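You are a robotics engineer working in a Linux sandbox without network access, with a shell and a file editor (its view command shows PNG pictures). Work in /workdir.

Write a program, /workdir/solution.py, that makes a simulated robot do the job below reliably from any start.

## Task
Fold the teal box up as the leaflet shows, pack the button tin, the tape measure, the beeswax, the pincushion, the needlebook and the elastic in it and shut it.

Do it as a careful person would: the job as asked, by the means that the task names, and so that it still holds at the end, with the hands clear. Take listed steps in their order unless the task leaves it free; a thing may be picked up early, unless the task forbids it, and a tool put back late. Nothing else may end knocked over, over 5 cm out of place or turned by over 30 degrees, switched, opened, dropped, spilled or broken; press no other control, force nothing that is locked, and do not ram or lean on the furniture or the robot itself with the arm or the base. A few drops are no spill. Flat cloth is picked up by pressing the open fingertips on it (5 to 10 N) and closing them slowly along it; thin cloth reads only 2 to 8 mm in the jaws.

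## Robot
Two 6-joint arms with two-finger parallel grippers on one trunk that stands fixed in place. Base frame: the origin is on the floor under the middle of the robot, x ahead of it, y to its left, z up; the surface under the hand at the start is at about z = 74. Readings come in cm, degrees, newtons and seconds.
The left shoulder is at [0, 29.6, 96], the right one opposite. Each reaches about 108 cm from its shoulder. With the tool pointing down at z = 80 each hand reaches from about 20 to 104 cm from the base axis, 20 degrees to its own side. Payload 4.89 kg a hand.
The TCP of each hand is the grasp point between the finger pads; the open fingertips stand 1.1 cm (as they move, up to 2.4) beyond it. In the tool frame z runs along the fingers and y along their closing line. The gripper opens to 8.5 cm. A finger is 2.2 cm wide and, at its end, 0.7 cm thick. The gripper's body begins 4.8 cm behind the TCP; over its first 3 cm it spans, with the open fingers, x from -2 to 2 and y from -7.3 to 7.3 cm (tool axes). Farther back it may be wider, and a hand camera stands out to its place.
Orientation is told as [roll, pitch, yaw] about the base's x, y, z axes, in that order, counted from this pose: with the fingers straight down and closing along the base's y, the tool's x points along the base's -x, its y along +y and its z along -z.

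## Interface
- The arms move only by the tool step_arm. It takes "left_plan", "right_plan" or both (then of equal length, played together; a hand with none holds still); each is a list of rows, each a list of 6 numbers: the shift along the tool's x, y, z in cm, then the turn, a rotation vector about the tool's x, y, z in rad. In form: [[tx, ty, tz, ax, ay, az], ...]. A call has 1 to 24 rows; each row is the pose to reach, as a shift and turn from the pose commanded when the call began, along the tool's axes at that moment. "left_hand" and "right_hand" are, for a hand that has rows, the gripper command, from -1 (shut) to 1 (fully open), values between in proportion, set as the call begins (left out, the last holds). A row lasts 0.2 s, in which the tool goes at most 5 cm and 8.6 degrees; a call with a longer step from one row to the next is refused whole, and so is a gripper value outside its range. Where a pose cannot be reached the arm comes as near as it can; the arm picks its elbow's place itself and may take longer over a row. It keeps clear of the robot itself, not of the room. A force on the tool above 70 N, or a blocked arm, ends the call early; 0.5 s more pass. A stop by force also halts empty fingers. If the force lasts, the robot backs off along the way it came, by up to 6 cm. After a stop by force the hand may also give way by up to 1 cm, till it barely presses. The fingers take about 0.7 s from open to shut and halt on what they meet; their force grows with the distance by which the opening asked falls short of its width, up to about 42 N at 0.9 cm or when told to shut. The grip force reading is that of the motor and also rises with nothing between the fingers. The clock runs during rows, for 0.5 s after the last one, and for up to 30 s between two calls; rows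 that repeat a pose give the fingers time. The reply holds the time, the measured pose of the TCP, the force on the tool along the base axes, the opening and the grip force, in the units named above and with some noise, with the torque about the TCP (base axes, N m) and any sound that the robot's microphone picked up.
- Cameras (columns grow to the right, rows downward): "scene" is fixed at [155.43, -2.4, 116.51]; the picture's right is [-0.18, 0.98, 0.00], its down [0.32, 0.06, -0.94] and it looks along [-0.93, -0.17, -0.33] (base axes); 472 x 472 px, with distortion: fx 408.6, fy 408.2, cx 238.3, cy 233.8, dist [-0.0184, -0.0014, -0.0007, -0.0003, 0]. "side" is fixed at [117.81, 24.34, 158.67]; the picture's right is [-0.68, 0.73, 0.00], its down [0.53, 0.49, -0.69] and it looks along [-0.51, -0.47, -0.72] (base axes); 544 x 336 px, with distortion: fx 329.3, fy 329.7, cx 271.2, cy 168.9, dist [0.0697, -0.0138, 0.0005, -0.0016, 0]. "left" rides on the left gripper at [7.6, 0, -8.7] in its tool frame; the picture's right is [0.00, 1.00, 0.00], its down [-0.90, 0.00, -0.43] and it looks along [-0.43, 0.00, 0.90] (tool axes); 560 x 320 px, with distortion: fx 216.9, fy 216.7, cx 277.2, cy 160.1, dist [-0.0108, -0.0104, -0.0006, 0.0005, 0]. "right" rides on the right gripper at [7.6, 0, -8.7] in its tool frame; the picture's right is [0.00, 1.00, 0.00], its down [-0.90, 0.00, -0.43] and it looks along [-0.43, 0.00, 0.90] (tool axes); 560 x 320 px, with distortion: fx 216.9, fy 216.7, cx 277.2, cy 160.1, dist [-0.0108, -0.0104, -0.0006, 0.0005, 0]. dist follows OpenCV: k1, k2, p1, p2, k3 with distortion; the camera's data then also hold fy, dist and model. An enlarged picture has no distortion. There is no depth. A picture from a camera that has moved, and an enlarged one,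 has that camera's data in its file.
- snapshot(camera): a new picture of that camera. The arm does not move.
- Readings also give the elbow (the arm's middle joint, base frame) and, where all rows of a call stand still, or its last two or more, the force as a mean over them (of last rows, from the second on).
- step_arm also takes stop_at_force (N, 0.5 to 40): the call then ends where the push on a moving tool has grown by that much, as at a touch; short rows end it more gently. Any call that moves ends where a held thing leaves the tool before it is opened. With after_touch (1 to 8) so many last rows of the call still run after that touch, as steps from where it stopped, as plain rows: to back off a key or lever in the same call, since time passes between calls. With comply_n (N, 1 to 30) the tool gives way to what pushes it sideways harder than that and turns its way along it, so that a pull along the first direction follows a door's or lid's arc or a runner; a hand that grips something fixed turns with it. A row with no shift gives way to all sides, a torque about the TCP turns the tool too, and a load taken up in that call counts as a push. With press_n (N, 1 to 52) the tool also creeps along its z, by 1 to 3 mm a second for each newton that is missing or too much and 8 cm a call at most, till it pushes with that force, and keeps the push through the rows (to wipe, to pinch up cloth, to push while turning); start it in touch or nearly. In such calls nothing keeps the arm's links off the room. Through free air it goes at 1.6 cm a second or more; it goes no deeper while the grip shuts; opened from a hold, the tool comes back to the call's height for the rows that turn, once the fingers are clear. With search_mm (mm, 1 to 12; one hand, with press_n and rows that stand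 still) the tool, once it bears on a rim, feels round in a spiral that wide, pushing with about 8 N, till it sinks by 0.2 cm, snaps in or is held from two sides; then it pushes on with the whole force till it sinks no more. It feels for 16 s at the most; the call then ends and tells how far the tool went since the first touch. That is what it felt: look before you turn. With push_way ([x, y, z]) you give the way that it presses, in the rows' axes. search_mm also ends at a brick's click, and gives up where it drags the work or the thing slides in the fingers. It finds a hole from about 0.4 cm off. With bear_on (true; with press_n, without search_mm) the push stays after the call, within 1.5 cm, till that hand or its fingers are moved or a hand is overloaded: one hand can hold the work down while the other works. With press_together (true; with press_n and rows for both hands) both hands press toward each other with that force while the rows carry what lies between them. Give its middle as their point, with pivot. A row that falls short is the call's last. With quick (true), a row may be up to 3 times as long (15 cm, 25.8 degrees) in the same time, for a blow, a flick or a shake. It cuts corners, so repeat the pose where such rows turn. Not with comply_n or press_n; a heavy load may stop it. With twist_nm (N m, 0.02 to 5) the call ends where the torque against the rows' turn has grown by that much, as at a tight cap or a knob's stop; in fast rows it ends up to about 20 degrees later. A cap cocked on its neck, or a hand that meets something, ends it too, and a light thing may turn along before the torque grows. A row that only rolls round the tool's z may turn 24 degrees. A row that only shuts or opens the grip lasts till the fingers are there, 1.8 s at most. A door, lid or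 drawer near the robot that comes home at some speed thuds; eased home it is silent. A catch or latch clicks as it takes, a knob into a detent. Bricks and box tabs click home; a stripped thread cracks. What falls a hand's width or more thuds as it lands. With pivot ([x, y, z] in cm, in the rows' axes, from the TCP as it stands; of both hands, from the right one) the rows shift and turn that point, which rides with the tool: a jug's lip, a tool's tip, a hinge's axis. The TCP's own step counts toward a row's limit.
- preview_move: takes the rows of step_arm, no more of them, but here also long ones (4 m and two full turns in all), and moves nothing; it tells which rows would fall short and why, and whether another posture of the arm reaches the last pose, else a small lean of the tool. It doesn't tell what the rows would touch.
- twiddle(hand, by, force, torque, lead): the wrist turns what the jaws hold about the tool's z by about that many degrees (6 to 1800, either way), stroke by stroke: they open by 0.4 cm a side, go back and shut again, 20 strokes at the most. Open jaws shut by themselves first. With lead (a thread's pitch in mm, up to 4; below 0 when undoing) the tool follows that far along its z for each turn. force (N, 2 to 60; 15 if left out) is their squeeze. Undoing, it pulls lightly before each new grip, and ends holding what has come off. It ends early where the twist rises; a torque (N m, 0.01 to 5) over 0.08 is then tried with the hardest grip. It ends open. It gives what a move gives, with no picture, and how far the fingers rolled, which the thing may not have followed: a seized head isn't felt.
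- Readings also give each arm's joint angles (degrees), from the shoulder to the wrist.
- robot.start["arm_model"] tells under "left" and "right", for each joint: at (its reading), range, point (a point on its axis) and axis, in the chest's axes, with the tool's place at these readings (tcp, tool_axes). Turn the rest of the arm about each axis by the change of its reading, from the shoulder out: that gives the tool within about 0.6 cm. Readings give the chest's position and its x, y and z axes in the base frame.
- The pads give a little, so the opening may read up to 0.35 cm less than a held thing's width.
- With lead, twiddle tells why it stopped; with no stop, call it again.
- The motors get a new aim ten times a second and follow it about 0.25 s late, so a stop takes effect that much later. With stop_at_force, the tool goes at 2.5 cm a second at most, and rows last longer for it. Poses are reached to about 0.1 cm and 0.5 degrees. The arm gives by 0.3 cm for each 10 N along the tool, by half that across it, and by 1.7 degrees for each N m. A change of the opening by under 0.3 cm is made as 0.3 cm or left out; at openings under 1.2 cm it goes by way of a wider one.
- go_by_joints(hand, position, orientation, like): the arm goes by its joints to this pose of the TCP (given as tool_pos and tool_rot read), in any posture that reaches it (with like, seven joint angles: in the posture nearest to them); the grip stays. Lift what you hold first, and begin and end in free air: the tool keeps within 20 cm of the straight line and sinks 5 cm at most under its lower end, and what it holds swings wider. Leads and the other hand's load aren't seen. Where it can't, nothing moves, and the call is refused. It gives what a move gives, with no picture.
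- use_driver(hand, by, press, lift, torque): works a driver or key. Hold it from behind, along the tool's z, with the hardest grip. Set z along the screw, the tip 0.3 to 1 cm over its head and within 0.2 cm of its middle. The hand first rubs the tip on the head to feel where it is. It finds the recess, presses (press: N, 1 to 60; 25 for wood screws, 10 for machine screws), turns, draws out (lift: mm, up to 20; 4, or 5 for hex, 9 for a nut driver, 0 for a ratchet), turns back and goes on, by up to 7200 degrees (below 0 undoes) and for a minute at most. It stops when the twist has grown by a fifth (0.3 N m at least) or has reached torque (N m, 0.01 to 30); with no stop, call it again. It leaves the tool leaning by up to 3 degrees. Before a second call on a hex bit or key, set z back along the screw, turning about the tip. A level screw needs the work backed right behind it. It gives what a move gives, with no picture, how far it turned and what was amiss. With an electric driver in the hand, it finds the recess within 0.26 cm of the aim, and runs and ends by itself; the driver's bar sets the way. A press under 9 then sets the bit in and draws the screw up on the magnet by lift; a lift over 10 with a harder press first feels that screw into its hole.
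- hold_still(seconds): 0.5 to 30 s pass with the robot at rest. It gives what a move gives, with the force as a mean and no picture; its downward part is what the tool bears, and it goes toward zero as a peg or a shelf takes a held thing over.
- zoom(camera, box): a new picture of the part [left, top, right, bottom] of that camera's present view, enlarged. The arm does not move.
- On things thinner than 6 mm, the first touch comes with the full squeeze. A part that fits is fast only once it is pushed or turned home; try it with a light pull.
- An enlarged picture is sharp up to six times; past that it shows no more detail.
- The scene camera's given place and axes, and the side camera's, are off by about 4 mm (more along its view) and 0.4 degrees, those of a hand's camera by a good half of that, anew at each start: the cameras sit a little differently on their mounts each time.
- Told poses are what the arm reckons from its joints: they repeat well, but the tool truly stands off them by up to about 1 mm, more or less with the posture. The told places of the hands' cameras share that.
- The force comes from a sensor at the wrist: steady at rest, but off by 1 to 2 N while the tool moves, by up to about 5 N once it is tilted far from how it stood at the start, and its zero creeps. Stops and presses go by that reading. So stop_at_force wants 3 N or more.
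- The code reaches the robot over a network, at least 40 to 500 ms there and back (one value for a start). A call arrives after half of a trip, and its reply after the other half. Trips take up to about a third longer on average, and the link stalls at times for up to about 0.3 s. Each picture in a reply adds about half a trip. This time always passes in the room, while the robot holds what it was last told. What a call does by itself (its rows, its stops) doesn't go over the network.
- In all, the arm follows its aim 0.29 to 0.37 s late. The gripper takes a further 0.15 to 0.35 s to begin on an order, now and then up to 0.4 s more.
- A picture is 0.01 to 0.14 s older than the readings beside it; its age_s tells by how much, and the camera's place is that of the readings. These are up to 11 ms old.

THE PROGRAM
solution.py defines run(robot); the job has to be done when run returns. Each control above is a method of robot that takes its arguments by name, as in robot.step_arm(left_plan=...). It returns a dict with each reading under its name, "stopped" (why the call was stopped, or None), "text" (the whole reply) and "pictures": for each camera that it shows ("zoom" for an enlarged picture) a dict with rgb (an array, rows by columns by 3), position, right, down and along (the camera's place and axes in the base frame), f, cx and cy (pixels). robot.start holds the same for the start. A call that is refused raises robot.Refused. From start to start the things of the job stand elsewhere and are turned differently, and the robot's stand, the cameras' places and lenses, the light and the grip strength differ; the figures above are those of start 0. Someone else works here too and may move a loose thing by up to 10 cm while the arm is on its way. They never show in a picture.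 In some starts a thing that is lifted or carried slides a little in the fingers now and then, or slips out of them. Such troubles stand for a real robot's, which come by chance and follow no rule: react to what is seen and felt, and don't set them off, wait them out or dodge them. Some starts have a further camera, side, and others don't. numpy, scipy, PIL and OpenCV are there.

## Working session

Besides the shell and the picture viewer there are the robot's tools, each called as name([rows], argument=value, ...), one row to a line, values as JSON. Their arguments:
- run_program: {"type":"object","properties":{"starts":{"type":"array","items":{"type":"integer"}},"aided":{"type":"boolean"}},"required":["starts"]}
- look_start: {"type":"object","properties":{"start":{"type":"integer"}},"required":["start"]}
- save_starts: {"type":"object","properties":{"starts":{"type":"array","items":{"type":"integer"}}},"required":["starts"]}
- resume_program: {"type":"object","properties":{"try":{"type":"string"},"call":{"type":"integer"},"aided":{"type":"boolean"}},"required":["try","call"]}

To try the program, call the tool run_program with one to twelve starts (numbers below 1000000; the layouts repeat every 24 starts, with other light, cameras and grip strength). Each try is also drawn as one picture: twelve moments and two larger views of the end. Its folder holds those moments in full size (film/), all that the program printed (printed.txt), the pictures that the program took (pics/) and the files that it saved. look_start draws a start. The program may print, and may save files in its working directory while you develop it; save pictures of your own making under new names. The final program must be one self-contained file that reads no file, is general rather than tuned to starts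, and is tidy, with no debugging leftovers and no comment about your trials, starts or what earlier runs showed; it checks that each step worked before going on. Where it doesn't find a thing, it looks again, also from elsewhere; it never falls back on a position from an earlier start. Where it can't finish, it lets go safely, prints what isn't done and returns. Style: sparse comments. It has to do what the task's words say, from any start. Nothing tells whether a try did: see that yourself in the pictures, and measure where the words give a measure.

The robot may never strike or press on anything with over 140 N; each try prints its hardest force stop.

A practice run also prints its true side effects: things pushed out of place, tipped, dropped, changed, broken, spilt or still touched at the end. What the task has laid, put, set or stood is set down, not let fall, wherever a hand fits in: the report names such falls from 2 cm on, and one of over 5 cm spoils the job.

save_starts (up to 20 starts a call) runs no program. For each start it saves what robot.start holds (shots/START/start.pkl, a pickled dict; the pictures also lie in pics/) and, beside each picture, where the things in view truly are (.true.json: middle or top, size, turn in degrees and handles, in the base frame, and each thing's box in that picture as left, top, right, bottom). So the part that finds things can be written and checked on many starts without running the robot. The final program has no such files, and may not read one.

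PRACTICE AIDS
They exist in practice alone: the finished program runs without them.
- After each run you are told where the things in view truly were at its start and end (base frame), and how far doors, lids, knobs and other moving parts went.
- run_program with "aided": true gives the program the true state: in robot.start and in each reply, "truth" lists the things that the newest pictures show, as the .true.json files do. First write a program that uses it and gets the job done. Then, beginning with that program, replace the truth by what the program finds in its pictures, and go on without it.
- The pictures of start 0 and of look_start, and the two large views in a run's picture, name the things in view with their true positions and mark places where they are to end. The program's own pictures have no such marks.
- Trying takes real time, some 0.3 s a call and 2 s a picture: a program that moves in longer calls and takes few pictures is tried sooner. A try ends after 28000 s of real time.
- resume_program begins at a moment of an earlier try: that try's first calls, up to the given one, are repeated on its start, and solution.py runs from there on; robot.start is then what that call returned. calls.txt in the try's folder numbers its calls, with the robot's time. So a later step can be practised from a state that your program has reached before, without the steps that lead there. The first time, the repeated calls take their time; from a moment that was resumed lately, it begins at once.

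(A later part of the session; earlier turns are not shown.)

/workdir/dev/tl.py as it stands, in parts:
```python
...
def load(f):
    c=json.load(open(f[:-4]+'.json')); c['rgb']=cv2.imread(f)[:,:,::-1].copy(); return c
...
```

```bash
cd /workdir && cat dev/core.py && cat dev/ops.py
```

```text
import cv2
import numpy as np
from scipy.spatial.transform import Rotation

HANDS = ('left', 'right')
OTHER = {'left': 'right', 'right': 'left'}
EX, EY, EZ = np.eye(3)
DOWN = np.diag([-1.0, 1.0, -1.0])


class Trouble(Exception):
    pass


def sind(a):
    return np.sin(np.radians(a))


def cosd(a):
    return np.cos(np.radians(a))


def turn(axis, degrees):
    return Rotation.from_rotvec(np.radians(degrees) * np.asarray(axis, float)).as_matrix()


def attitude(yaw=0.0, lean=0.0, toward=EY):
    """Fingers down, turned by yaw, with the wrist leaning toward a level direction."""
    return turn(np.cross(EZ, toward), lean) @ turn(EZ, yaw) @ DOWN


def tip_reach(width):
    """How far the fingertips stand beyond the TCP at an opening."""
    return float(np.interp(width, [0, 2, 4, 6, 7.5, 8.5], [2.35, 2.36, 2.19, 1.85, 1.45, 1.08]))


class Frame:
    def __init__(self, origin, yaw):
        self.origin, self.yaw = np.array(origin, float), float(yaw)
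        self.axes = turn(EZ, yaw)

    def world(self, p):
        return self.origin + np.asarray(p, float) @ self.axes.T

    def local(self, p):
        return (np.asarray(p, float) - self.origin) @ self.axes

    def pose(self, point, R, offset=(0, 0, 2.35)):
        """The TCP pose that puts the tool's point `offset` at `point` with attitude R."""
        R = self.axes @ R
        return self.world(point) - R @ np.asarray(offset, float), R


class Arms:
    def __init__(self, robot):
        self.robot, self.reply = robot, robot.start
        self.aim = {h: self.pose(h) for h in HANDS}
        self.sounds = ''

    def pose(self, hand):
        R = Rotation.from_euler('xyz', self.reply[hand + '_tool_rot'], degrees=True).as_matrix()
        return np.array(self.reply[hand + '_tool_pos'], float), R @ DOWN

    def tip(self, hand, offset=(0, 0, 2.35)):
        p, R = self.pose(hand)
        return p + R @ np.asarray(offset, float)

    def force(self, hand):
        return np.array(self.reply[hand + '_ft_force'], float)

    def width(self, hand):
        return self.reply[hand + '_grip_width']

    def rows(self, hand, way, step, swing):
        rows, (p, R) = [], self.aim[hand]
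        for q, Q in way:
            w = Rotation.from_matrix(R.T @ Q).as_rotvec()
            n = max(1, int(np.ceil(max(np.linalg.norm(q - p) / step, np.degrees(np.linalg.norm(w)) / swing) - 1e-6)))
            rows += [(p + (q - p) * i / n, R @ Rotation.from_rotvec(w * i / n).as_matrix()) for i in range(1, n + 1)]
            p, R = q, Q
        return rows

    def move(self, ways, step=4.0, swing=7.5, rest=0, grip=None, **options):
        """Plays the ways (lists of TCP poses) of one or both hands; returns why it stopped early, or None."""
        rows = {h: self.rows(h, way, step, swing) for h, way in ways.items()}
        count = max(map(len, rows.values())) + rest
        for h, width in (grip or {}).items():
            options[h + '_hand'] = float(np.clip(width / 4.25 - 1, -1, 1))
        for first in range(0, count, 24):
            plans = {}
            for h, r in rows.items():
                p, R = self.aim[h]
                part = [r[min(i, len(r) - 1)] for i in range(first, min(count, first + 24))]
                plans[h + '_plan'] = [np.r_[R.T @ (q - p), Rotation.from_matrix(R.T @ Q).as_rotvec()].tolist()
                                      for q, Q in part]
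                self.aim[h] = part[-1]
            self.reply = self.robot.step_arm(**plans, **options)
            stopped = self.reply['stopped']
            if not stopped and 'out of reach' in self.reply['text']:
                stopped = 'out of reach'
            if stopped:
                for h in rows:
                    p, R = self.pose(h)
                    near = np.trace(R.T @ self.aim[h][1]) > 2.9995
                    self.aim[h] = p, self.aim[h][1] if near else R
                return stopped
        return None

    def settle(self, hand):
        """In free air: takes the measured pose for the commanded one, if they have drifted apart."""
        (p, R), (q, Q) = self.pose(hand), self.aim[hand]
        apart = np.linalg.norm(p - q) > 0.2 or np.trace(R.T @ Q) < 2.9998
        if apart:
            self.aim[hand] = p, R
        return apart

    def go(self, hand, *way, grip=None, **options):
        return self.move({hand: way or [self.aim[hand]]}, grip=None if grip is None else {hand: grip}, **options)

    def shifted(self, hand, by):
        p, R = self.aim[hand]
        return p + by, R

    def feel(self, hand, by, force=4.0, step=0.3):
        """Moves until a touch; says whether there was one."""
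        return bool(self.go(hand, self.shifted(hand, by), step=step, stop_at_force=force))

    def wait(self, seconds):
        self.reply = self.robot.hold_still(seconds=seconds)

CARD = 0.3
TIP = 2.35
FINGER = 0.6
OUTWARD = {'left': 1, 'right': -1}
GIVE = 0.05


class Job:
    def __init__(self, robot):
        self.robot, self.arms = robot, Arms(robot)
        self.box = None

    def over(self, hand, pose, height=13.0):
        """The way up, across and down to a pose."""
        (p, R), (q, Q) = self.arms.aim[hand], pose
        z = self.box.origin[2] + height
        return [(np.r_[p[:2], max(z, p[2])], R), (np.r_[q[:2], max(z, q[2])], Q), pose]

    def travel(self, hand, pose, height=13.0, **options):
        self.arms.go(hand, *self.over(hand, pose, height), **options)
        if self.arms.settle(hand):
            self.arms.go(hand, pose)

    def lift_off(self, hand, by=3.0):
        self.arms.go(hand, self.arms.shifted(hand, by * EZ), step=1.5)

    def hold(self, hand, x, y, force=32.0, lean=22.0):
        """Presses the card down on the mat with shut fingers, and leaves the push on."""
        arms, s = self.arms, OUTWARD[hand]
        R, toe = attitude(-90 * s, lean, s * EY), (1.1, 0, TIP)
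        self.travel(hand, self.box.pose([x, y, CARD + 0.4], R, toe), grip=0)
        zero = arms.force(hand)
        arms.go(hand, self.box.pose([x, y, CARD - 0.45], R, toe), step=0.4)
        f = arms.force(hand) - zero; dbg(self, hand, 'hold1 %s' % f)
        if f[2] < 4:
            raise Trouble('no card under the fingers')
        arms.go(hand, arms.shifted(hand, np.r_[f[:2] * 0.025 * force / f[2], (f[2] - force) * 0.04]), step=0.4)
        arms.go(hand, press_n=force, push_way=(-R[2]).tolist(), bear_on=True); dbg(self, hand, 'hold2 %s' % (arms.force(hand) - zero))

    def release(self, hand):
        self.lift_off(hand, 4)
        self.arms.aim[hand] = self.arms.pose(hand)

    def slide(self, goal, spots):
        arms = self.arms
        R = {h: attitude(0, 10, EY) for h in HANDS}
        arms.move({h: self.over(h, self.box.pose(np.r_[spots[h], 1.0], R[h])) for h in HANDS}, grip={h: 0 for h in HANDS})
        arms.move({h: [self.box.pose(np.r_[spots[h], CARD - 0.35], R[h])] for h in HANDS}, step=0.5)
        for h in HANDS: dbg(self, h, 'slide')
        grasp = {h: (self.box.local(arms.aim[h][0]), self.box.axes.T @ arms.aim[h][1]) for h in HANDS}
        frames = [Frame(self.box.origin + (goal.origin - self.box.origin) * t,
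                        self.box.yaw + (goal.yaw - self.box.yaw) * t) for t in np.linspace(0, 1, 16)[1:]]
        arms.move({h: [f.pose(*grasp[h], (0, 0, 0)) for f in frames] for h in HANDS}, rest=1)
        for h in HANDS: dbg(self, h, 'slid')
        arms.move({h: [arms.shifted(h, 3 * EZ)] for h in HANDS}, step=1.5)
        self.box = goal

    def catch_edge(self, hand, at, length, out, push, clear):
        """Stands a finger on the mat and presses it against a flap's edge; gives its height, the edge's place and the give."""
        arms, box = self.arms, self.box
        zero = arms.force(hand)
        for v in (-0.1, -0.4):
            arms.go(hand, at(length + clear, v), step=0.3)
            f = (arms.force(hand) - zero)[2]
            if f > 2.0:
                v += 0.04 * (f - 1.5)
                break
        dbg(self, hand, 'mat %.2f' % v)
        u = length - 0.4
        for _ in range(4):
            arms.go(hand, at(u, v), step=0.3)
            f = (arms.force(hand) - zero) @ box.axes @ out; dbg(self, hand, 'preload %.2f %.1f' % (u - length, f))
            if f > push - 1.5:
                give = (arms.pose(hand)[0] - at(u, v)[0]) @ box.axes @ out
                return v, u + give - length, give
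            u -= GIVE * (push - f)
        raise Trouble('missed the edge of a flap')

    def lift_edge(self, hand, at, length, out, push, clear=0.8):
        """Lifts a flat panel by friction on its edge and lets it spring back part of the way."""
        self.travel(hand, at(length + clear, 0.7), grip=0)
        v, shift, give = self.catch_edge(hand, at, length, out, push, clear)
        up = [at(shift + (length - give) * cosd(a), v + length * sind(a)) for a in range(4, 61, 4)]
        back = [at(shift + (length + r) * cosd(a), v + length * sind(a)) for a, r in ((52, -0.2), (44, 0), (36, 0.4), (30, 1.6))]
        self.arms.go(hand, *up, step=1); dbg(self, hand, 'arc', 2)
        self.arms.go(hand, *back, step=1); dbg(self, hand, 'back', 2)

    def raise_flap(self, hand, hinge, out, length, angle, yaw=0.0, dwell=0.0, push=12.0):
        """Lifts a flat flap and pushes it over to `angle` by its outer face."""
        arms, box = self.arms, self.box
        hinge = np.r_[hinge, 0.0]
        nail = np.array([0, 0, TIP]) - FINGER * attitude(yaw).T @ out
        r = length - 1.15

        def at(u, v, lean=0.0):
            return box.pose(hinge + u * out + v * EZ, attitude(yaw, lean, out), nail)

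        def shove(a):
            if a < 90:
                return at(length * cosd(a) + 0.15 * sind(a), length * sind(a) - 1.0)
            return at(r * cosd(a) + 0.15 * sind(a), 0.15 + r * sind(a) - 0.15 * cosd(a), (a - 90) / 5)

        self.lift_edge(hand, at, length, out, push)
        arms.go(hand, at(length + 1.0, 1.0), *map(shove, np.arange(22, angle, 8)), shove(angle), step=1.2, rest=1); dbg(self, hand, 'fold', 1)
        if dwell:
            arms.wait(dwell); dbg(self, hand, 'dwelt')
        arms.go(hand, *map(shove, np.linspace(angle, 55, 7)), at(length, length + 2), step=2)

    def fold_ear(self, hand, side, end, pinch=1.4):
        """Sweeps an ear round with one finger and pinches it flat against its side wall."""
        arms, box = self.arms, self.box
        R, width = attitude(0), 7.0
        root = np.array([8.35 * end, 9.65 * side, 0.0])

        def at(along, inward, width=width, lean=0.0, z=2.3):
            return box.pose(root + [end * along, -side * inward, z], attitude(0, lean, EY), (0, 0, tip_reach(width)))

        def sweep(a):
            back = 0.75 * np.interp(a, [70, 110], [1, 0])
            return at(4.2 * cosd(a) + 1.1 * sind(max(a, 0)), 4.2 * sind(a) - back - width / 2)

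        arms.go(hand, *self.over(hand, at(3.3, -width / 2 - 5.4, lean=8), 10), grip=width)
        arms.go(hand, *map(sweep, np.linspace(-30, 130, 17)), at(-3.6, -0.2), step=1.5)
        arms.go(hand, at(-3.6, 0.4, pinch), grip=pinch, rest=5); dbg(self, hand, 'pinched', 1)
        arms.go(hand, *[arms.aim[hand]] * 3, at(-3.6, 1.3, 3.3), at(-3.6, 1.3, 3.3, z=8.0), grip=3.3, step=1.2)

    def lift_front(self, hand):
        def at(u, v):
            return self.box.pose([8.65 + u + 1.1, 0, v], attitude(0))

        self.lift_edge(hand, at, 5.5, EX, 12.0, clear=2.3)
        self.arms.go(hand, at(7.5, 4), at(7.5, 11)); dbg(self, hand, 'free', 1)

    def tuck_front(self, hand):
        """Pushes the front wall up with one finger, rolls the inner wall over with the other and pinches it home."""
        arms, box = self.arms, self.box
        yaw = -90 * OUTWARD[hand]
        outward = attitude(yaw).T @ EX

        def at(x, z, width, lean=0.0):
            return box.pose([x, 0, z], attitude(yaw, lean, EX), outward * width / 2 + [0, 0, tip_reach(width)])

        def wall(a):
            return at(8.65 + 4.4 * cosd(a) + 0.15 * sind(a), 0.15 + 4.4 * sind(a) - 0.15 * cosd(a), 8.0, np.interp(a, [30, 80], [25, 42]))

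        self.travel(hand, at(15.5, 1.2, 8.0, 25), grip=8.0)
        arms.go(hand, *map(wall, (20, 30, 40, 50, 60, 70, 80, 90)), step=1.2); dbg(self, hand, 'wall', 1)
        arms.go(hand, at(9.0, 4.55, 6.4, 42), grip=6.4, rest=2)
        arms.go(hand, at(9.0, 4.55, 4.8, 42), grip=4.8, rest=2); dbg(self, hand, 'narrow', 1)
        arms.go(hand, at(8.8, 4.5, 4.8, 15), swing=6); dbg(self, hand, 'lean15', 1)
        arms.go(hand, at(8.8, 4.4, 4.8, 0), swing=5); dbg(self, hand, 'lean0', 1)
        arms.go(hand, at(8.8, 3.3, 4.8), step=0.4); dbg(self, hand, 'down', 1)
        for w, z in ((3.7, 2.6), (2.7, 2.2), (1.8, 2.0), (1.3, 2.0), (0.9, 2.0)):
            arms.go(hand, at(8.9 - (0.1 if w < 1.4 else 0), z, w), grip=w, rest=3); dbg(self, hand, 'pinch %.1f gf %.0f' % (w, arms.reply[hand + '_gripper_force']), 1)
        arms.go(hand, grip=3.5, rest=3)
        self.lift_off(hand, 7)

    def seat_wall(self, hand):
        R = attitude(-90 * OUTWARD[hand])
        self.travel(hand, self.box.pose([8.3, 0, 6.2], R), grip=0)
        self.arms.go(hand, self.box.pose([8.3, 0, 4.6], R), step=0.4, rest=4); dbg(self, hand, 'seat', 1)
        self.lift_off(hand)

    def raise_back(self, hand):
        """Takes the lid by a wing and swings the back wall up."""
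        arms, box = self.arms, self.box
        y = 9.2 * OUTWARD[hand]

        def at(a, depth=1.6):
            return box.pose([-8.65, y, 0.15] + turn(EY, a) @ [-13.0, 0, depth], attitude(0, a - 35, EX))

        self.travel(hand, at(0, 6.0), grip=4.0)
        arms.go(hand, at(0), step=1.5)
        arms.go(hand, grip=0, rest=3); dbg(self, hand, 'wing', 1)
        arms.go(hand, *map(at, range(6, 85, 6)), at(88), rest=2); dbg(self, hand, 'back up', 1)
        arms.go(hand, *map(at, range(80, 39, -8)))
        arms.go(hand, *[arms.aim[hand]] * 3, at(40, 8.0), grip=4.0, step=2); dbg(self, hand, 'back free', 1)

    def hold_corner(self, hand, force=22.0):
        arms, s = self.arms, OUTWARD[hand]
        R, toe = attitude(0, 38, s * EY), (0, FINGER * s, TIP)
        self.travel(hand, self.box.pose([9.2, 9.15 * s, 6.2], R, toe), 16, grip=0)
        zero = arms.force(hand)
        arms.go(hand, self.box.pose([9.2, 9.15 * s, 5.15], R, toe), step=0.4)
        f = arms.force(hand) - zero; dbg(self, hand, 'corner1 %s' % f)
        if f[2] < 4:
            raise Trouble('no wall under the fingers')
        arms.go(hand, arms.shifted(hand, np.r_[f[:2] * 0.025 * force / f[2], (f[2] - force) * 0.04]), step=0.4)
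        arms.go(hand, press_n=force, push_way=(-R[2]).tolist(), bear_on=True); dbg(self, hand, 'corner2 %s' % (arms.force(hand) - zero), 1)

    def back_up(self, hand):
        """Moves a hand from the front corner round to the back wall, as a stop."""
        arms, box, s = self.arms, self.box, OUTWARD[hand]
        self.release(hand)
        R = attitude(-90 * s, 30, -EX)
        nail = attitude(-90 * s).T @ EX * FINGER + [0, 0, TIP]
        arms.go(hand, box.pose([6, 15 * s, 12], attitude(0, 25, s * EY)), box.pose([-14, 14 * s, 11], R), box.pose([-12, 0, 7], R))
        arms.settle(hand)
        arms.go(hand, box.pose([-10.5, 0, 4.0], R, nail), box.pose([-8.8, 0, 4.0], R, nail), step=1); dbg(self, hand, 'stop', 1)

    def shut_lid(self, hand, rest):
        """One finger pushes the lid over, the other bends the flap and leads it in behind the front wall."""
        arms, box = self.arms, self.box
        yaw = -90 * OUTWARD[hand]
        forward = attitude(yaw).T @ EX

        def way(a):
            return np.array([sind(a), 0, cosd(a)])

        def on_lid(wall, lid, v):
            return np.array([-8.65, 0, 0.15]) + 5.3 * way(wall - 90) + (16.3 - v) * way(lid) + 0.15 * way(lid - 90)

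        def at(point, lean, width):
            return box.pose(point, attitude(yaw, lean, EX), -forward * width / 2 + [0, 0, tip_reach(width)])

        def pushed(lid, v, lean, width):
            return at(on_lid(np.interp(lid, [0, 20], [87, 89]), lid, v), lean, width)

        def astride(lid, flap, u=2.9, width=4.4):
            wall = 88
            front = on_lid(wall, lid, 0) - 0.15 * way(lid - 90) + u * way(lid + flap) + 0.15 * way(lid + flap - 90)
            lean = lid - 90 + np.degrees(np.arcsin((on_lid(wall, lid, 0) - front) @ way(lid - 90) / width))
            return at(front - width * way(90 + lean), lean, width)

        top = on_lid(rest, rest - 90, 0) + 4.35 * way(rest - 40)
        self.travel(hand, at(top + 1.0 * EZ + 4.2 * way(-110), -20, 8.4), 28, grip=8.4)
        arms.go(hand, at(top + 5.5 * way(160) + 3.5 * way(-110), -20, 8.4), step=1.5); dbg(self, hand, 'behind', 1)
        arms.go(hand, *[at(on_lid(a, a - 90, 1.8), np.interp(a, [30, 90], [-30, -15]), 8.4) for a in np.linspace(rest - 2, 87, 11)]); dbg(self, hand, 'upright', 1)
        arms.go(hand, *[pushed(a, np.interp(a, [0, 30], [1.8, 3.0]), -15 - a / 12, 8.4) for a in range(4, 33, 4)]); dbg(self, hand, 'lid32', 1)
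        arms.go(hand, *[pushed(a, 3.0, -15 - a / 12, 8.4) for a in range(36, 61, 4)]); dbg(self, hand, 'lid60', 1)
        self.back_up(OTHER[hand])
        arms.go(hand, pushed(60, 2.5, -15, 4.4), grip=4.4, step=0.7, rest=2); dbg(self, hand, 'narrow', 1)
        arms.go(hand, astride(61, 60), astride(63, 80), swing=4); dbg(self, hand, 'flap80', 1)
        arms.go(hand, astride(65, 93), astride(67, 104), swing=4); dbg(self, hand, 'flap104', 1)
        arms.go(hand, *[astride(a, 104) for a in (70, 72, 74)]); dbg(self, hand, 'entry', 1)
        arms.go(hand, *[astride(a, 104) for a in (76, 78)]); dbg(self, hand, 'in', 1)
        arms.go(hand, pushed(79, 4.2, -20, 4.4), swing=5); dbg(self, hand, 'off', 1)
        arms.go(hand, *[pushed(a, 4.2, -20, 4.4) for a in (83, 87, 90, 91.5)], rest=5); dbg(self, hand, 'shut', 1)
        self.lift_off(hand, 8); dbg(self, hand, 'left', 1)
```

```bash
cd /workdir && cat dev/dbg.py dev/x4.py dev/x3.py dev/tl.py dev/kin.py dev/k1.py dev/k2.py dev/room.py dev/geo.py; ls runs
```

```text
np.set_printoptions(precision=2,suppress=True,linewidth=200)
class Spy:
    def __init__(s,robot,n0=0): s._r=robot; s.start=robot.start; s.n=n0; s.Refused=robot.Refused; s.cams=dict(robot.start.get('pictures',{})); s.th={}; s.last=None
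    def __getattr__(s,name):
        f=getattr(s._r,name)
        def call(**k):
            r=f(**k); s.n+=1; s.last=r
            for t in r.get('truth') or []: s.th[t['name']]=t
            if name=='snapshot': s.cams[k['camera']]=r['pictures'][k['camera']]
            ex=[l for l in r['text'].split('\n') if l and not l.startswith(('clock','left_','right_','chest','left joints','right joints','hardest press','stops so far')) and 'as was asked' not in l]
            if ex and name not in ('zoom','snapshot'): print(' !',s.n,str(ex)[:230])
            return r
        return call
def dproj(c,P):
    d=np.asarray(P,float)-c['position']; z=d@c['along']
    return np.array([c['f']*(d@c['right'])/z+c['cx'],c['f']*(d@c['down'])/z+c['cy']])
SHORT={'left side':'N','right side':'P','left front ear':'NF','right front ear':'PF','left back ear':'NB','right back ear':'PB','front wall':'FW','wall top':'WT','inner wall':'IW','back wall':'BW','lid':'LID','lid flap':'FL','left lid wing':'NW','right lid wing':'PW'}
ONLY=[]; PIVS=[]
def angles(r,only=None):
    d={SHORT[t['name'][9:]]:t['now'] for t in r.get('truth') or [] if 'now' in t and 'teal' in t['name']}
    return ' '.join('%s=%.0f'%(k,d[k]) for k in SHORT.values() if k in d and abs(d[k])>0.5 and (not only or k in only))
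def view(job,cam,P,rad,name):
    sp=job.robot
    if cam not in sp.cams: sp.snapshot(camera=cam)
    c=sp.cams[cam]; u,v=dproj(c,P); h,w=c['rgb'].shape[:2]
    a=c['f']*rad/((np.array(P)-c['position'])@c['along']); b=a*w/h
    r=sp.zoom(camera=cam,box=[int(x) for x in [max(0,u-b),max(0,v-a),min(w,u+b),min(h,v+a)]])
    im=r['pictures']['zoom']['rgb'][:,:,::-1].copy(); cv2.putText(im,'%d %s'%(sp.n,name),(4,16),0,.55,(0,0,255),2)
    cv2.imwrite('v%03d.png'%sp.n,im)
    return r
LEVEL=[1]; CAM=['side']
def dbg(job,hand,tag,pic=0):
    a=job.arms; b=job.box; s=''
    if pic and pic<=LEVEL[0]:
        P=b.world([0,0,3])*0.4+0.6*a.tip(hand); P[2]=b.origin[2]+5
        r=view(job,CAM[0],P,13,tag); s=angles(r,ONLY)+''.join(' %s@%s'%(t['name'][9:],b.local(t['pivot']).round(1)) for t in r['truth'] if t['name'][9:] in PIVS)
    if pic or LEVEL[0]>0: print(job.robot.n,hand[0],tag,'tip',b.local(a.tip(hand)),'F',(a.force(hand)@b.axes).round(1),'w',a.width(hand),'H %.0f'%a.force(OTHER[hand])[2],s)
PIV={'left side':(0,-9.65),'right side':(0,9.65),'front wall':(8.65,0),'back wall':(-8.65,0)}
def truebox(job,cam='side'):
    r=job.robot.snapshot(camera=cam); T={t['name']:t for t in r['truth']}
    b=T['teal box']; c=np.array(b['centre']); yaw=b['yaw']-90
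    A=[[0,0]];Q=[c[:2]]
    for n,p in PIV.items():
        if 'teal box '+n in T: A.append(p);Q.append(T['teal box '+n]['pivot'][:2])
    A=np.array(A,float);Q=np.array(Q); a=A-A.mean(0); q=Q-Q.mean(0)
    if len(A)>2: yaw=np.degrees(np.arctan2((a[:,0]*q[:,1]-a[:,1]*q[:,0]).sum(),(a*q).sum()))
    o=Q.mean(0)-turn(EZ,yaw)[:2,:2]@A.mean(0)
    job.box=Frame([o[0],o[1],74.07],yaw); print(job.robot.n,'BOX',o,'%.1f'%yaw,'tilt',b['tilt'],angles(r))
def run(robot):
    job=Job(Spy(robot)); arms=job.arms; truebox(job); LEVEL[0]=1
    arms.move({'right':[(np.array([70,-20,110.]),DOWN)],'left':[(np.array([45,10,105.]),DOWN)]})
    job.slide(Frame([57,-5.5,74.07],2),{'left':[-20,0],'right':[11,0]}); truebox(job)
    job.travel('left',job.box.pose([0,22,12],attitude(0)))
    job.hold('right',0,-4.5)
    job.raise_flap('left',[0,9.65],EY,5.35,160,dwell=3); truebox(job)
    job.fold_ear('left',1,1); job.fold_ear('left',1,-1); truebox(job)
    job.release('right'); job.travel('right',job.box.pose([0,-17,12],attitude(0)))
    job.hold('left',0,4.5)
    job.raise_flap('right',[0,-9.65],-EY,5.35,167,dwell=3); truebox(job)
    job.fold_ear('right',-1,-1); job.fold_ear('right',-1,1); truebox(job)
    job.release('left'); job.hold('left',-3.3,4.5,38)
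    job.raise_flap('right',[14.1,0],EX,5.65,160,yaw=90,dwell=2); truebox(job)
    job.lift_front('right'); job.tuck_front('right'); truebox(job)
def run(robot):
    job=Job(Spy(robot,205)); arms=job.arms; LEVEL[0]=1; ONLY[:]=['BW','LID','FL','NW','PW']; PIVS[:]=['lid flap','front wall']
    job.box=box=Frame([58.22,-6.76,74.07],0.3)
    job.shut_lid('right',28); truebox(job)
    arms.go('left',arms.shifted('left',-2*EX)); job.travel('left',box.pose([-10,25,20],attitude(0))); job.travel('right',box.pose([0,-15,25],attitude(0)),25)
    arms.wait(20); truebox(job); view(job,'side',box.world([0,0,3]),13,'end')
import json,numpy as np,cv2,glob,pickle
def load(f):
    c=json.load(open(f[:-4]+'.json')); c['rgb']=cv2.imread(f)[:,:,::-1].copy(); return c
def project(c,P):
    P=np.asarray(P,float); d=P-np.array(c['position'])
    z=d@np.array(c['along']); x=d@np.array(c['right'])/z; y=d@np.array(c['down'])/z
    if c.get('dist') is not None:
        k1,k2,p1,p2,k3=c['dist']; r2=x*x+y*y; g=1+k1*r2+k2*r2*r2+k3*r2**3
        x,y=x*g+2*p1*x*y+p2*(r2+2*x*x),y*g+p1*(r2+2*y*y)+2*p2*x*y
    return np.stack([c['f']*x+c['cx'],c.get('fy',c['f'])*y+c['cy']],-1)
def ortho(c,ctr,yaw,xr,yr,z,s):
    X,Y=np.meshgrid(np.arange(xr[0],xr[1],1/s),np.arange(yr[1],yr[0],-1/s))
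    a=np.radians(yaw)
    P=np.stack([ctr[0]+X*np.cos(a)-Y*np.sin(a),ctr[1]+X*np.sin(a)+Y*np.cos(a),X*0+z],-1)
    uv=project(c,P).astype(np.float32)
    return cv2.remap(c['rgb'],uv[...,0],uv[...,1],cv2.INTER_CUBIC)
def mont(ims,n,out,w=None):
    ims=[i if w is None else cv2.resize(i,(w,int(i.shape[0]*w/i.shape[1])),interpolation=cv2.INTER_AREA) for i in ims]
    H=max(i.shape[0] for i in ims); W=max(i.shape[1] for i in ims)
    M=np.zeros((H*((len(ims)+n-1)//n),W*n,3),np.uint8)
    for k,i in enumerate(ims): M[k//n*H:k//n*H+i.shape[0],k%n*W:k%n*W+i.shape[1]]=i
    cv2.imwrite(out,M)
# dev-only arm kinematics and clearance
import pickle,numpy as np,sys
from scipy.spatial.transform import Rotation as Ro
exec(open('/workdir/dev/core.py').read())
S=pickle.load(open('/workdir/shots/14/start.pkl','rb')); J=[0,1,3,4,5,6]
def fk(h,q):
    m=S['arm_model'][h]; R=np.eye(3); t=np.zeros(3); pts=[];ax=[]
    for k,j in enumerate(J):
        p=R@np.array(m['point'][j])+t; a=R@np.array(m['axis'][j]); a/=np.linalg.norm(a); pts.append(p); ax.append(a)
        Q=turn(a,q[k]-m['at'][j]); R=Q@R; t=Q@(t-p)+p
    o=np.array([0,0,96.])
    return R@np.array(m['tcp'])+t+o,R@np.array(m['tool_axes']).T,np.array(pts)+o,np.array(ax)
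def ik(h,p,R,q=None):
    m=S['arm_model'][h]
    if q is None: q=np.array([m['at'][j] for j in J])
    q=q.copy(); lo,hi=np.array([m['range'][j] for j in J]).T
    for i in range(200):
        c,C,pts,ax=fk(h,q); e=np.r_[p-c,30*Ro.from_matrix(R@C.T).as_rotvec()]
        n=np.linalg.norm(e)
        if n<0.02: return q
        if n>8: e*=8/n
        Jm=np.c_[np.cross(ax,c-pts),30*ax].T
        q=np.clip(q+np.degrees(np.linalg.solve(Jm.T@Jm+0.5*np.eye(6),Jm.T@e)),lo,hi)
    return None
def spheres(h,q):
    c,C,pts,ax=fk(h,q); el,w1,w2=pts[2],pts[3],pts[4]; wc=c-24.2*C[:,2]; out=[]
    def seg(a,b,r):
        for t in np.linspace(0,1,max(2,int(np.linalg.norm(b-a)/2))): out.append(np.r_[a+(b-a)*t,r])
    lat=(w2-w1)/np.linalg.norm(w2-w1); d=(wc-w2)/np.linalg.norm(wc-w2)
    seg(el,w1,4.2); seg(w1-1.5*lat,w2,4.2); seg(w2-1.5*d,wc,4.2); seg(wc-1.5*C[:,2],c-9*C[:,2],4.0)
    seg(c-9.6*C[:,2]+7.3*C[:,0],c-9.6*C[:,2]-3.4*C[:,0],2.4); seg(c-6*C[:,2]+5*C[:,1],c-6*C[:,2]-5*C[:,1],2.3); seg(c-6*C[:,2],c+1*C[:,2],1.5)
    return np.array(out)
def gap(A,B): return (np.linalg.norm(A[:,None,:3]-B[None,:,:3],axis=2)-A[:,None,3]-B[None,:,3]).min()
def leaflet():
    P=[[x,-39.3+(-45+39.3)*t,74+26.5*t,0] for x in np.arange(27,69.1,2) for t in np.linspace(0,1,14)]
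    P+=[[x,-38-14*t,74+25*t,0] for x in np.arange(70,112.1,2) for t in np.linspace(0,1,14)]
    return np.array(P)
LF=leaflet()
# table frame -> base frame for three stands
STANDS={'n':Frame([0,0,0],0),'x5':Frame([-5,0,0],0),'y5':Frame([0,5,0],0),'xy5':Frame([-5,5,0],0),'t':Frame([0,10,0],-45)}
def solve(h,p,R,stand):
    f=STANDS[stand]; q=ik(h,f.local(p),f.axes.T@R)
    if q is None: return None
    s=spheres(h,q); s[:,:3]=f.world(s[:,:3]); return s
def check(box,poses,stand):
    s={h:solve(h,*box.pose(*a),stand) for h,a in poses.items()}
    if any(v is None for v in s.values()): return ' X:'+''.join(h[0] for h,v in s.items() if v is None)+'   '
    return '%3.0f/%-3.0f'%(min(gap(v,LF) for v in s.values()),gap(s['left'],s['right']) if len(s)>1 else 99)
exec(open('/workdir/dev/kin.py').read())
HL=attitude(-90,28,EY); HR=attitude(90,28,-EY); V=attitude(0)
HR2=attitude(90,15,-EY)
ops={
'P side':{'left':([0,16,0],V),'right':([0,-3,.3],HR)},
'P side end':{'left':([0,6,3],V),'right':([0,-3,.3],HR)},
'P side end2':{'left':([0,6,3],V),'right':([0,-6,.3],HR2)},
'N side':{'right':([0,-16.6,0],V),'left':([0,3,.3],HL)},
'N side end':{'right':([0,-6,3],V),'left':([0,3,.3],HL)},
'NF ear':{'right':([12.5,-16.7,2.3],V),'left':([0,3,.3],HL)},
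'NB ear':{'right':([-12.5,-16.7,2.3],V),'left':([0,3,.3],HL)},
'front L':{'left':([24,0,0],attitude(-90)),'right':([-2,-4,.3],HR)},
'front Lend':{'left':([6,0,4],attitude(-90)),'right':([-2,-4,.3],HR)},
'front R':{'right':([24,0,0],attitude(90)),'left':([-2,4,.3],HL)},
'N wing':{'right':([-22,-15,0],V),'left':([-22,3,.3],HL)},
'P wing end':{'left':([-22,6,1],V),'right':([-22,-3,.3],HR)},
'flap L':{'left':([-36.5,0,0],attitude(-90)),'right':([-22,-3,.3],HR)},
'flap R':{'right':([-36.5,0,0],attitude(90)),'left':([-22,3,.3],HL)},
}
for bx in [(60,-6.5,0),(58,-9,0),(56,-9,0),(54,-6.5,0)]:
    box=Frame([bx[0],bx[1],74.07],bx[2]); print(bx,list(STANDS))
    for n,p in ops.items(): print('  %-12s'%n,'  '.join(check(box,p,s) for s in STANDS))
exec(open('/workdir/dev/kin.py').read())
HL=attitude(-90,22,EY); HR=attitude(90,22,-EY); V=attitude(0)
D=np.array([1,1,0])/2**.5; D2=np.array([1,-1,0])/2**.5
ops={
'N wing':{'right':([-23,-15,0],V),'left':([-23,3.5,.3],HL)},
'N wing end':{'right':([-23,-5.5,1],attitude(0,15,-EY)),'left':([-23,3.5,.3],HL)},
'P wing':{'left':([-23,15,0],V),'right':([-23,-3.5,.3],HR)},
'P wing end':{'left':([-23,5.5,1],attitude(0,15,EY)),'right':([-23,-3.5,.3],HR)},
'flap L':{'left':([-36.5,0,0],attitude(-90)),'right':([-19,-3.5,.3],HR)},
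'flap Lend':{'left':([-30,0,3],attitude(-90)),'right':([-19,-3.5,.3],HR)},
'flap R':{'right':([-36.5,0,0],attitude(90)),'left':([-19,3.5,.3],HL)},
'flap Rend':{'right':([-30,0,3],attitude(90)),'left':([-19,3.5,.3],HL)},
'lid0 R':{'right':([-9,0,19],attitude(90)),'left':([8.4,9.3,5.6],attitude(-90,30,EY))},
'lid70 R':{'right':([6,-2,10],attitude(90,30,EX)),'left':([8.4,9.3,5.6],attitude(-90,30,EY))},
'lid70 L':{'left':([6,2,10],attitude(-90,30,EX)),'right':([8.4,-9.3,5.6],attitude(90,30,-EY))},
}
for bx in [(58,-7,0),(62,-7,0),(66,-7,0),(54,-7,0)]:
    box=Frame([bx[0],bx[1],74.07],bx[2]); print(bx,list(STANDS))
    for n,p in ops.items(): print('  %-12s'%n,'  '.join(check(box,p,s) for s in STANDS))
import sys; sys.path.insert(0,'dev')
from tl import *
# mat and table outline from the fixed cameras
ims=[]
for s,cam in [(2,'scene'),(7,'side'),(14,'side')]:
    d=pickle.load(open(f'shots/{s}/start.pkl','rb')); c=d['pictures'][cam]
    o=ortho(c,[0,0],0,[10,125],[-60,10],74.1,5)
    for x in range(10,125,10): cv2.putText(o,str(x),((x-10)*5,12),0,.4,(255,255,0)); cv2.line(o,((x-10)*5,0),((x-10)*5,350),(255,255,0),1)
    for y in range(-60,10,10): cv2.putText(o,str(y),(0,(10-y)*5),0,.4,(255,255,0)); cv2.line(o,(0,(10-y)*5),(575,(10-y)*5),(255,255,0),1)
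    ims.append(o[:,:,::-1])
mont(ims,3,'dev/a.png')
import json,glob,numpy as np,collections
acc=collections.defaultdict(list)
for s in range(24):
    th={}
    for f in glob.glob(f'shots/{s}/pics/*.true.json'):
        for t in json.load(open(f))['things']: th[t['name']]=t
    b=th['teal box']; a=np.radians(b['yaw']-90); c=np.array(b['centre'])
    R=np.array([[np.cos(a),-np.sin(a),0],[np.sin(a),np.cos(a),0],[0,0,1]])
    for n,t in th.items():
        if 'moves' in t:
            acc[n].append(np.r_[R.T@(t['centre']-c),R.T@(t['pivot']-c),R.T@t['axis'],R.T@(t['handles'][0]-c) if 'handles' in t else [0,0,0],t['shut_open']])
        if 'inside' in n: acc[n].append(R.T@(t['top']-c))
np.set_printoptions(precision=2,suppress=True,linewidth=200)
for n,v in acc.items(): print(n,len(v),np.mean(v,0))
002_start1
004_start14
005_start14
006_start14
007_start5
008_start18
009_start18
010_start18
011_start18
012_start18
013_start14
014_start14
015_start14
016_start14
017_start14
018_start14
019_start14
020_start14
021_start14
022_start14
023_start14
024_start14
025_start14
026_start14
027_start14
028_start14
029_start14
030_start14
031_start0
031_start14
031_start17
031_start21
031_start3
031_start7
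032_start14
033_start14
034_start14
035_start14
036_start14
037_start14
038_start14
```

View /workdir/start0/pics/000_scene.png

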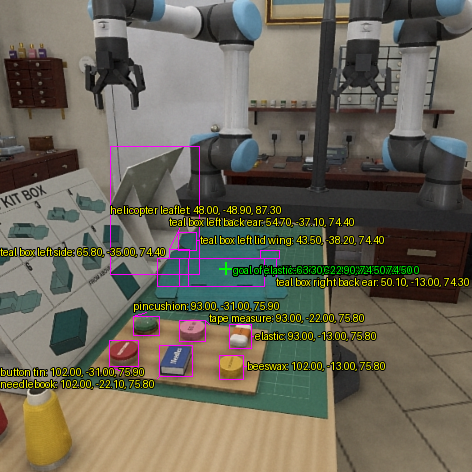

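View /workdir/start0/pics/000_side.png

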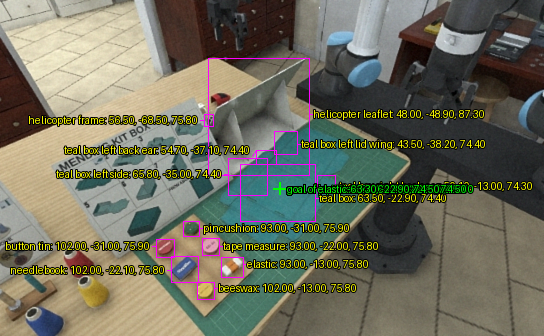

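View /workdir/start0/pics/000_left.png

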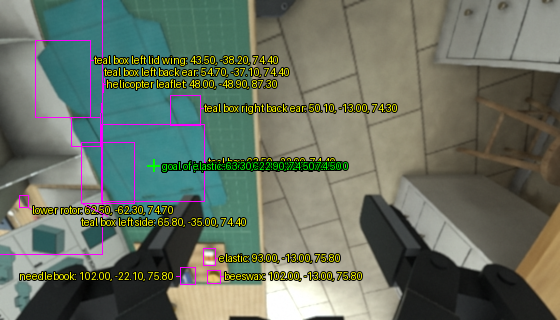

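```bash
cd /workdir && cat runs/*/printed.txt | grep -h '^ !' | sed 's/^ ! [0-9]* //; s/[0-9]\+\(\.[0-9]*\)\?/#/g' | sort | uniq -c | sort -rn | head -30; ls runs/038_start14 runs/038_start14/pics | head -40; tail -5 runs/038_start14/calls.txt | cut -c1-250
python3 - <<'P'
import json,glob,pickle,numpy as np
np.set_printoptions(precision=1,suppress=True,linewidth=200)
for s in range(24):
    th={}
    for f in glob.glob(f'shots/{s}/pics/*.true.json'):
        for t in json.load(open(f))['things']: th[t['name']]=t
    d=pickle.load(open(f'shots/{s}/start.pkl','rb')); b=th['teal box']
    print(s,np.array(b['centre']),round(b['yaw']-90),'tin',np.array(th['button tin']['centre']),'el',np.array(th['elastic']['centre']),th['elastic'].get('yaw'),'scene',np.array(d['pictures']['scene']['position']),'side' in d['pictures'],np.array(d['left_tool_pos']),np.array(d['right_tool_pos']))
print(d['arm_model']['right']); print({k:(v if k!='rgb' else v.shape) for k,v in d['pictures']['left'].items()}); print(list(d))
P
```

```text
      7 ['stopped in row # (right hand): the held thing left the tool; the commanded pose is now the measured one']
      1 ['the right forearm leant on something, up to # N']
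      1 ['the right forearm leant on something, up to # N', 'stopped in row # (right hand): the arm was blocked (forearm on something outside); the commanded pose is now the measured one']
      1 ['stopped in row # (right hand): the force on the tool passed its limit at # N (the readings are from after the stop); the commanded pose is now the measured one']
      1 ['stopped in row # (left hand): the force on the tool passed its limit at # N (the readings are from after the stop); the commanded pose is now the measured one']
      1 ['heard: click, click']
runs/038_start14:
calls.txt
film
film.png
pics
printed.txt
solution.py
v209.png
v211.png
v213.png
v215.png
v219.png
v221.png
v223.png
v225.png
v227.png
v229.png
v231.png
v233.png
v235.png
v242.png

runs/038_start14/pics:
255_zoom.json
255_zoom.png
258_side.json
258_side.png
259_zoom.json
259_zoom.png
261_zoom.json
261_zoom.png
263_zoom.json
263_zoom.png
265_zoom.json
265_zoom.png
270_zoom.json
270_zoom.png
272_zoom.json
272_zoom.png
274_zoom.json
238 409.6 s step_arm
239 413.7 s step_arm
240 434.3 s hold_still
241 434.4 s snapshot
242 434.6 s zoom
0 [ 63.5 -22.9  74.4] 11 tin [102.  -31.   75.9] el [ 93.  -13.   75.8] 177.0 scene [155.4  -2.4 116.5] True [ 46.9   7.5 113.1] [ 55.3 -51.4 113.7]
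1 [ 59.8 -15.9  74.3] 33 tin [107.  -31.   75.9] el [ 98.  -13.   75.8] 177.0 scene [139.6  53.3 111.4] True [ 54.   15.2 107.6] [ 54.1 -33.8 109.3]
2 [ 59.3 -15.7  74.3] 7 tin [102.  -31.   75.9] el [ 93.  -13.   75.8] 177.0 scene [-16.5  22.2 130.9] True [ 47.1   5.7 114.3] [ 48.1 -28.7 113.9]
3 [ 58.4 -15.7  74.3] 26 tin [102.  -31.   75.9] el [ 93.  -13.   75.8] 177.0 scene [150.4  27.  114.7] True [ 47.3   3.4 113.1] [ 44.9 -39.2 104.5]
4 [ 59.8 -23.9  74.3] 25 tin [102.  -36.   75.9] el [ 93.  -18.   75.8] 177.0 scene [170.1  44.  149.1] True [ 55.3   9.4 104.1] [ 59.8 -46.6 113.8]
5 [ 63.2 -16.9  74.3] 12 tin [102.  -36.   75.9] el [ 93.  -18.   75.8] 177.0 scene [145.3  31.6 122.9] True [ 54.7  12.4 106.9] [ 51.8 -43.3 104.1]
6 [ 62.8 -22.   74.3] 15 tin [102.  -36.   75.9] el [ 93.  -18.   75.8] 177.0 scene [154.1  10.8 119.2] True [ 47.    6.  112.6] [ 47.6 -40.3 107.5]
7 [ 62.5 -12.2  74.3] 36 tin [102.  -31.   75.9] el [ 93.  -13.   75.8] 177.0 scene [162.5  65.3 139.7] True [ 53.9  15.2 109. ] [ 68.2 -42.4 104.7]
8 [ 68.4 -23.3  74.3] -10 tin [107.  -36.   75.9] el [ 98.  -18.   75.8] 177.0 scene [183.9  37.2 126.5] True [ 54.9  11.4 112. ] [ 54.1 -46.6 107.8]
9 [ 61.5 -12.3  74.3] -15 tin [102.  -31.   75.9] el [ 93.  -13.   75.8] 177.0 scene [146.8  34.6 114.8] True [ 54.1  14.6 104. ] [ 48.6 -27.8 109.2]
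10 [ 63.1 -15.2  74.3] -24 tin [102.  -31.   75.9] el [ 93.  -13.   75.8] 177.0 scene [145.3  23.2 117.6] True [ 54.2  14.2 109. ] [ 60. -51. 109.]
11 [ 65.  -25.2  74.3] 16 tin [102.  -36.   75.9] el [ 93.  -18.   75.8] 177.0 scene [170.1  57.4 122.9] True [ 55.3   8.8 106.5] [ 48.2 -38.4 109.2]
12 [ 61.9 -18.3  74.3] -23 tin [102.  -31.   75.9] el [ 93.  -13.   75.8] 177.0 scene [158.1  -3.8 108.2] True [ 54.7  12.2 112.7] [ 61.1 -45.3 109.8]
13 [ 62.  -23.   74.3] 7 tin [102.  -31.   75.9] el [ 93.  -13.   75.8] 177.0 scene [142.3  35.9 113.3] True [ 55.2   9.7 110.8] [ 53.4 -43.9 107.1]
14 [ 64.  -13.4  74.3] -12 tin [102.  -31.   75.9] el [ 93.  -13.   75.8] 177.0 scene [154.9  70.6 115.7] True [ 55.2   9.4 113. ] [ 55.9 -47.3 108.1]
15 [ 58.1 -23.8  74.4] -7 tin [102.  -31.   75.9] el [ 93.  -13.   75.8] 177.0 scene [131.9  43.7 130.3] True [ 59.   14.1 109.7] [ 55.5 -43.2 109. ]
16 [ 59.9 -21.2  74.3] -17 tin [102.  -31.   75.9] el [ 93.  -13.   75.8] 177.0 scene [155.5  67.5 131.3] True [ 55.   11.1 104.8] [ 58.9 -44.4 107. ]
17 [60.7 26.5 74.3] 13 tin [101.1  43.2  75.9] el [82.  49.5 75.8] -138.0 scene [103.  116.1 119.8] True [ 47.5  59.8 104.4] [ 47.    6.5 111.4]
18 [ 63.1 -26.1  74.3] -1 tin [102.  -36.   75.9] el [ 93.  -18.   75.8] 177.0 scene [144.3  24.7 126.2] True [ 55.8   4.8 109. ] [ 54.1 -42.  112. ]
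19 [ 65.  -20.6  74.3] -12 tin [102.  -31.   75.9] el [ 93.  -13.   75.8] 177.0 scene [140.8  38.8 118.8] True [ 55.7   6.1 110.1] [ 62.3 -38.9 112.5]
20 [ 61.5 -12.4  74.3] -19 tin [102.  -31.   75.9] el [ 93.  -13.   75.8] 177.0 scene [138.8  38.2 114.6] True [ 55.2   9.6 112.4] [ 55.6 -44.5 105.6]
21 [ 64.3 -21.3  74.3] 18 tin [102.  -31.   75.9] el [ 93.  -13.   75.8] 177.0 scene [132.2  45.1 127.8] True [ 55.9   4.7 107.8] [ 48.9 -36.5 112. ]
22 [ 60.1 -22.4  74.3] -23 tin [102.  -36.   75.9] el [ 93.  -18.   75.8] 177.0 scene [151.4   2.3 131. ] True [ 55.5   8.4 107.5] [ 57.6 -39.  111.4]
23 [ 56.5 -18.2  74.3] -11 tin [102.  -31.   75.9] el [ 93.  -13.   75.8] 177.0 scene [178.8  42.4 130.6] True [ 55.2   9.3 109.3] [ 63.7 -39.5 113. ]
{'at': [-10.86, 9.57, 0.0, 81.53, 91.15, 90.09, -10.83], 'range': [[-170.0, 170.0], [-95.0, 112.0], [0.0, 0.0], [2.0, 164.0], [-66.0, 273.0], [-170.0, 170.0], [-175.0, 175.0]], 'point': [[6.0, -42.0, 0.0], [8.6, -28.45, 0.0], [8.6, -28.45, 0.0], [13.07, -42.64, 41.91], [51.56, -50.03, 41.15], [53.96, -37.56, 41.15], [63.78, -39.46, 31.16]], 'axis': [[0.0, 0.0, 1.0], [0.1884, 0.9821, 0.0], [0.0, 0.0, 0.0], [0.1884, 0.9821, 0.0], [-0.1884, -0.9821, 0.0], [-0.9821, 0.1884, -0.0008], [0.0005, -0.0016, -1.0]], 'slides': [False, False, False, False, False, False, False], 'tcp': [63.79, -39.48, 16.96], 'tool_axes': [[-1.0, 0.0005, -0.0005], [0.0005, 1.0, -0.0016], [0.0005, -0.0016, -1.0]]}
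{'position': array([ 47.7,   9.4, 118. ]), 'right': array([ 0.,  1., -0.]), 'down': array([ 0.9, -0. ,  0.4]), 'along': array([ 0.4, -0. , -0.9]), 'f': 216.9, 'cx': 277.2, 'cy': 160.1, 'fy': 216.7, 'dist': array([-0., -0., -0.,  0.,  0.]), 'model': 'radial', 'age_s': 0.02, 'rgb': (320, 560, 3)}
['stopped', 'text', 'clock', 'left_tool_pos', 'left_tool_rot', 'left_ft_force', 'left_ft_torque', 'left_grip_width', 'left_gripper_force', 'left_joint angles', 'left_elbow', 'right_tool_pos', 'right_tool_rot', 'right_ft_force', 'right_ft_torque', 'right_grip_width', 'right_gripper_force', 'right_joint angles', 'right_elbow', 'chest position', 'chest axes', 'pictures', 'arm_model']
```

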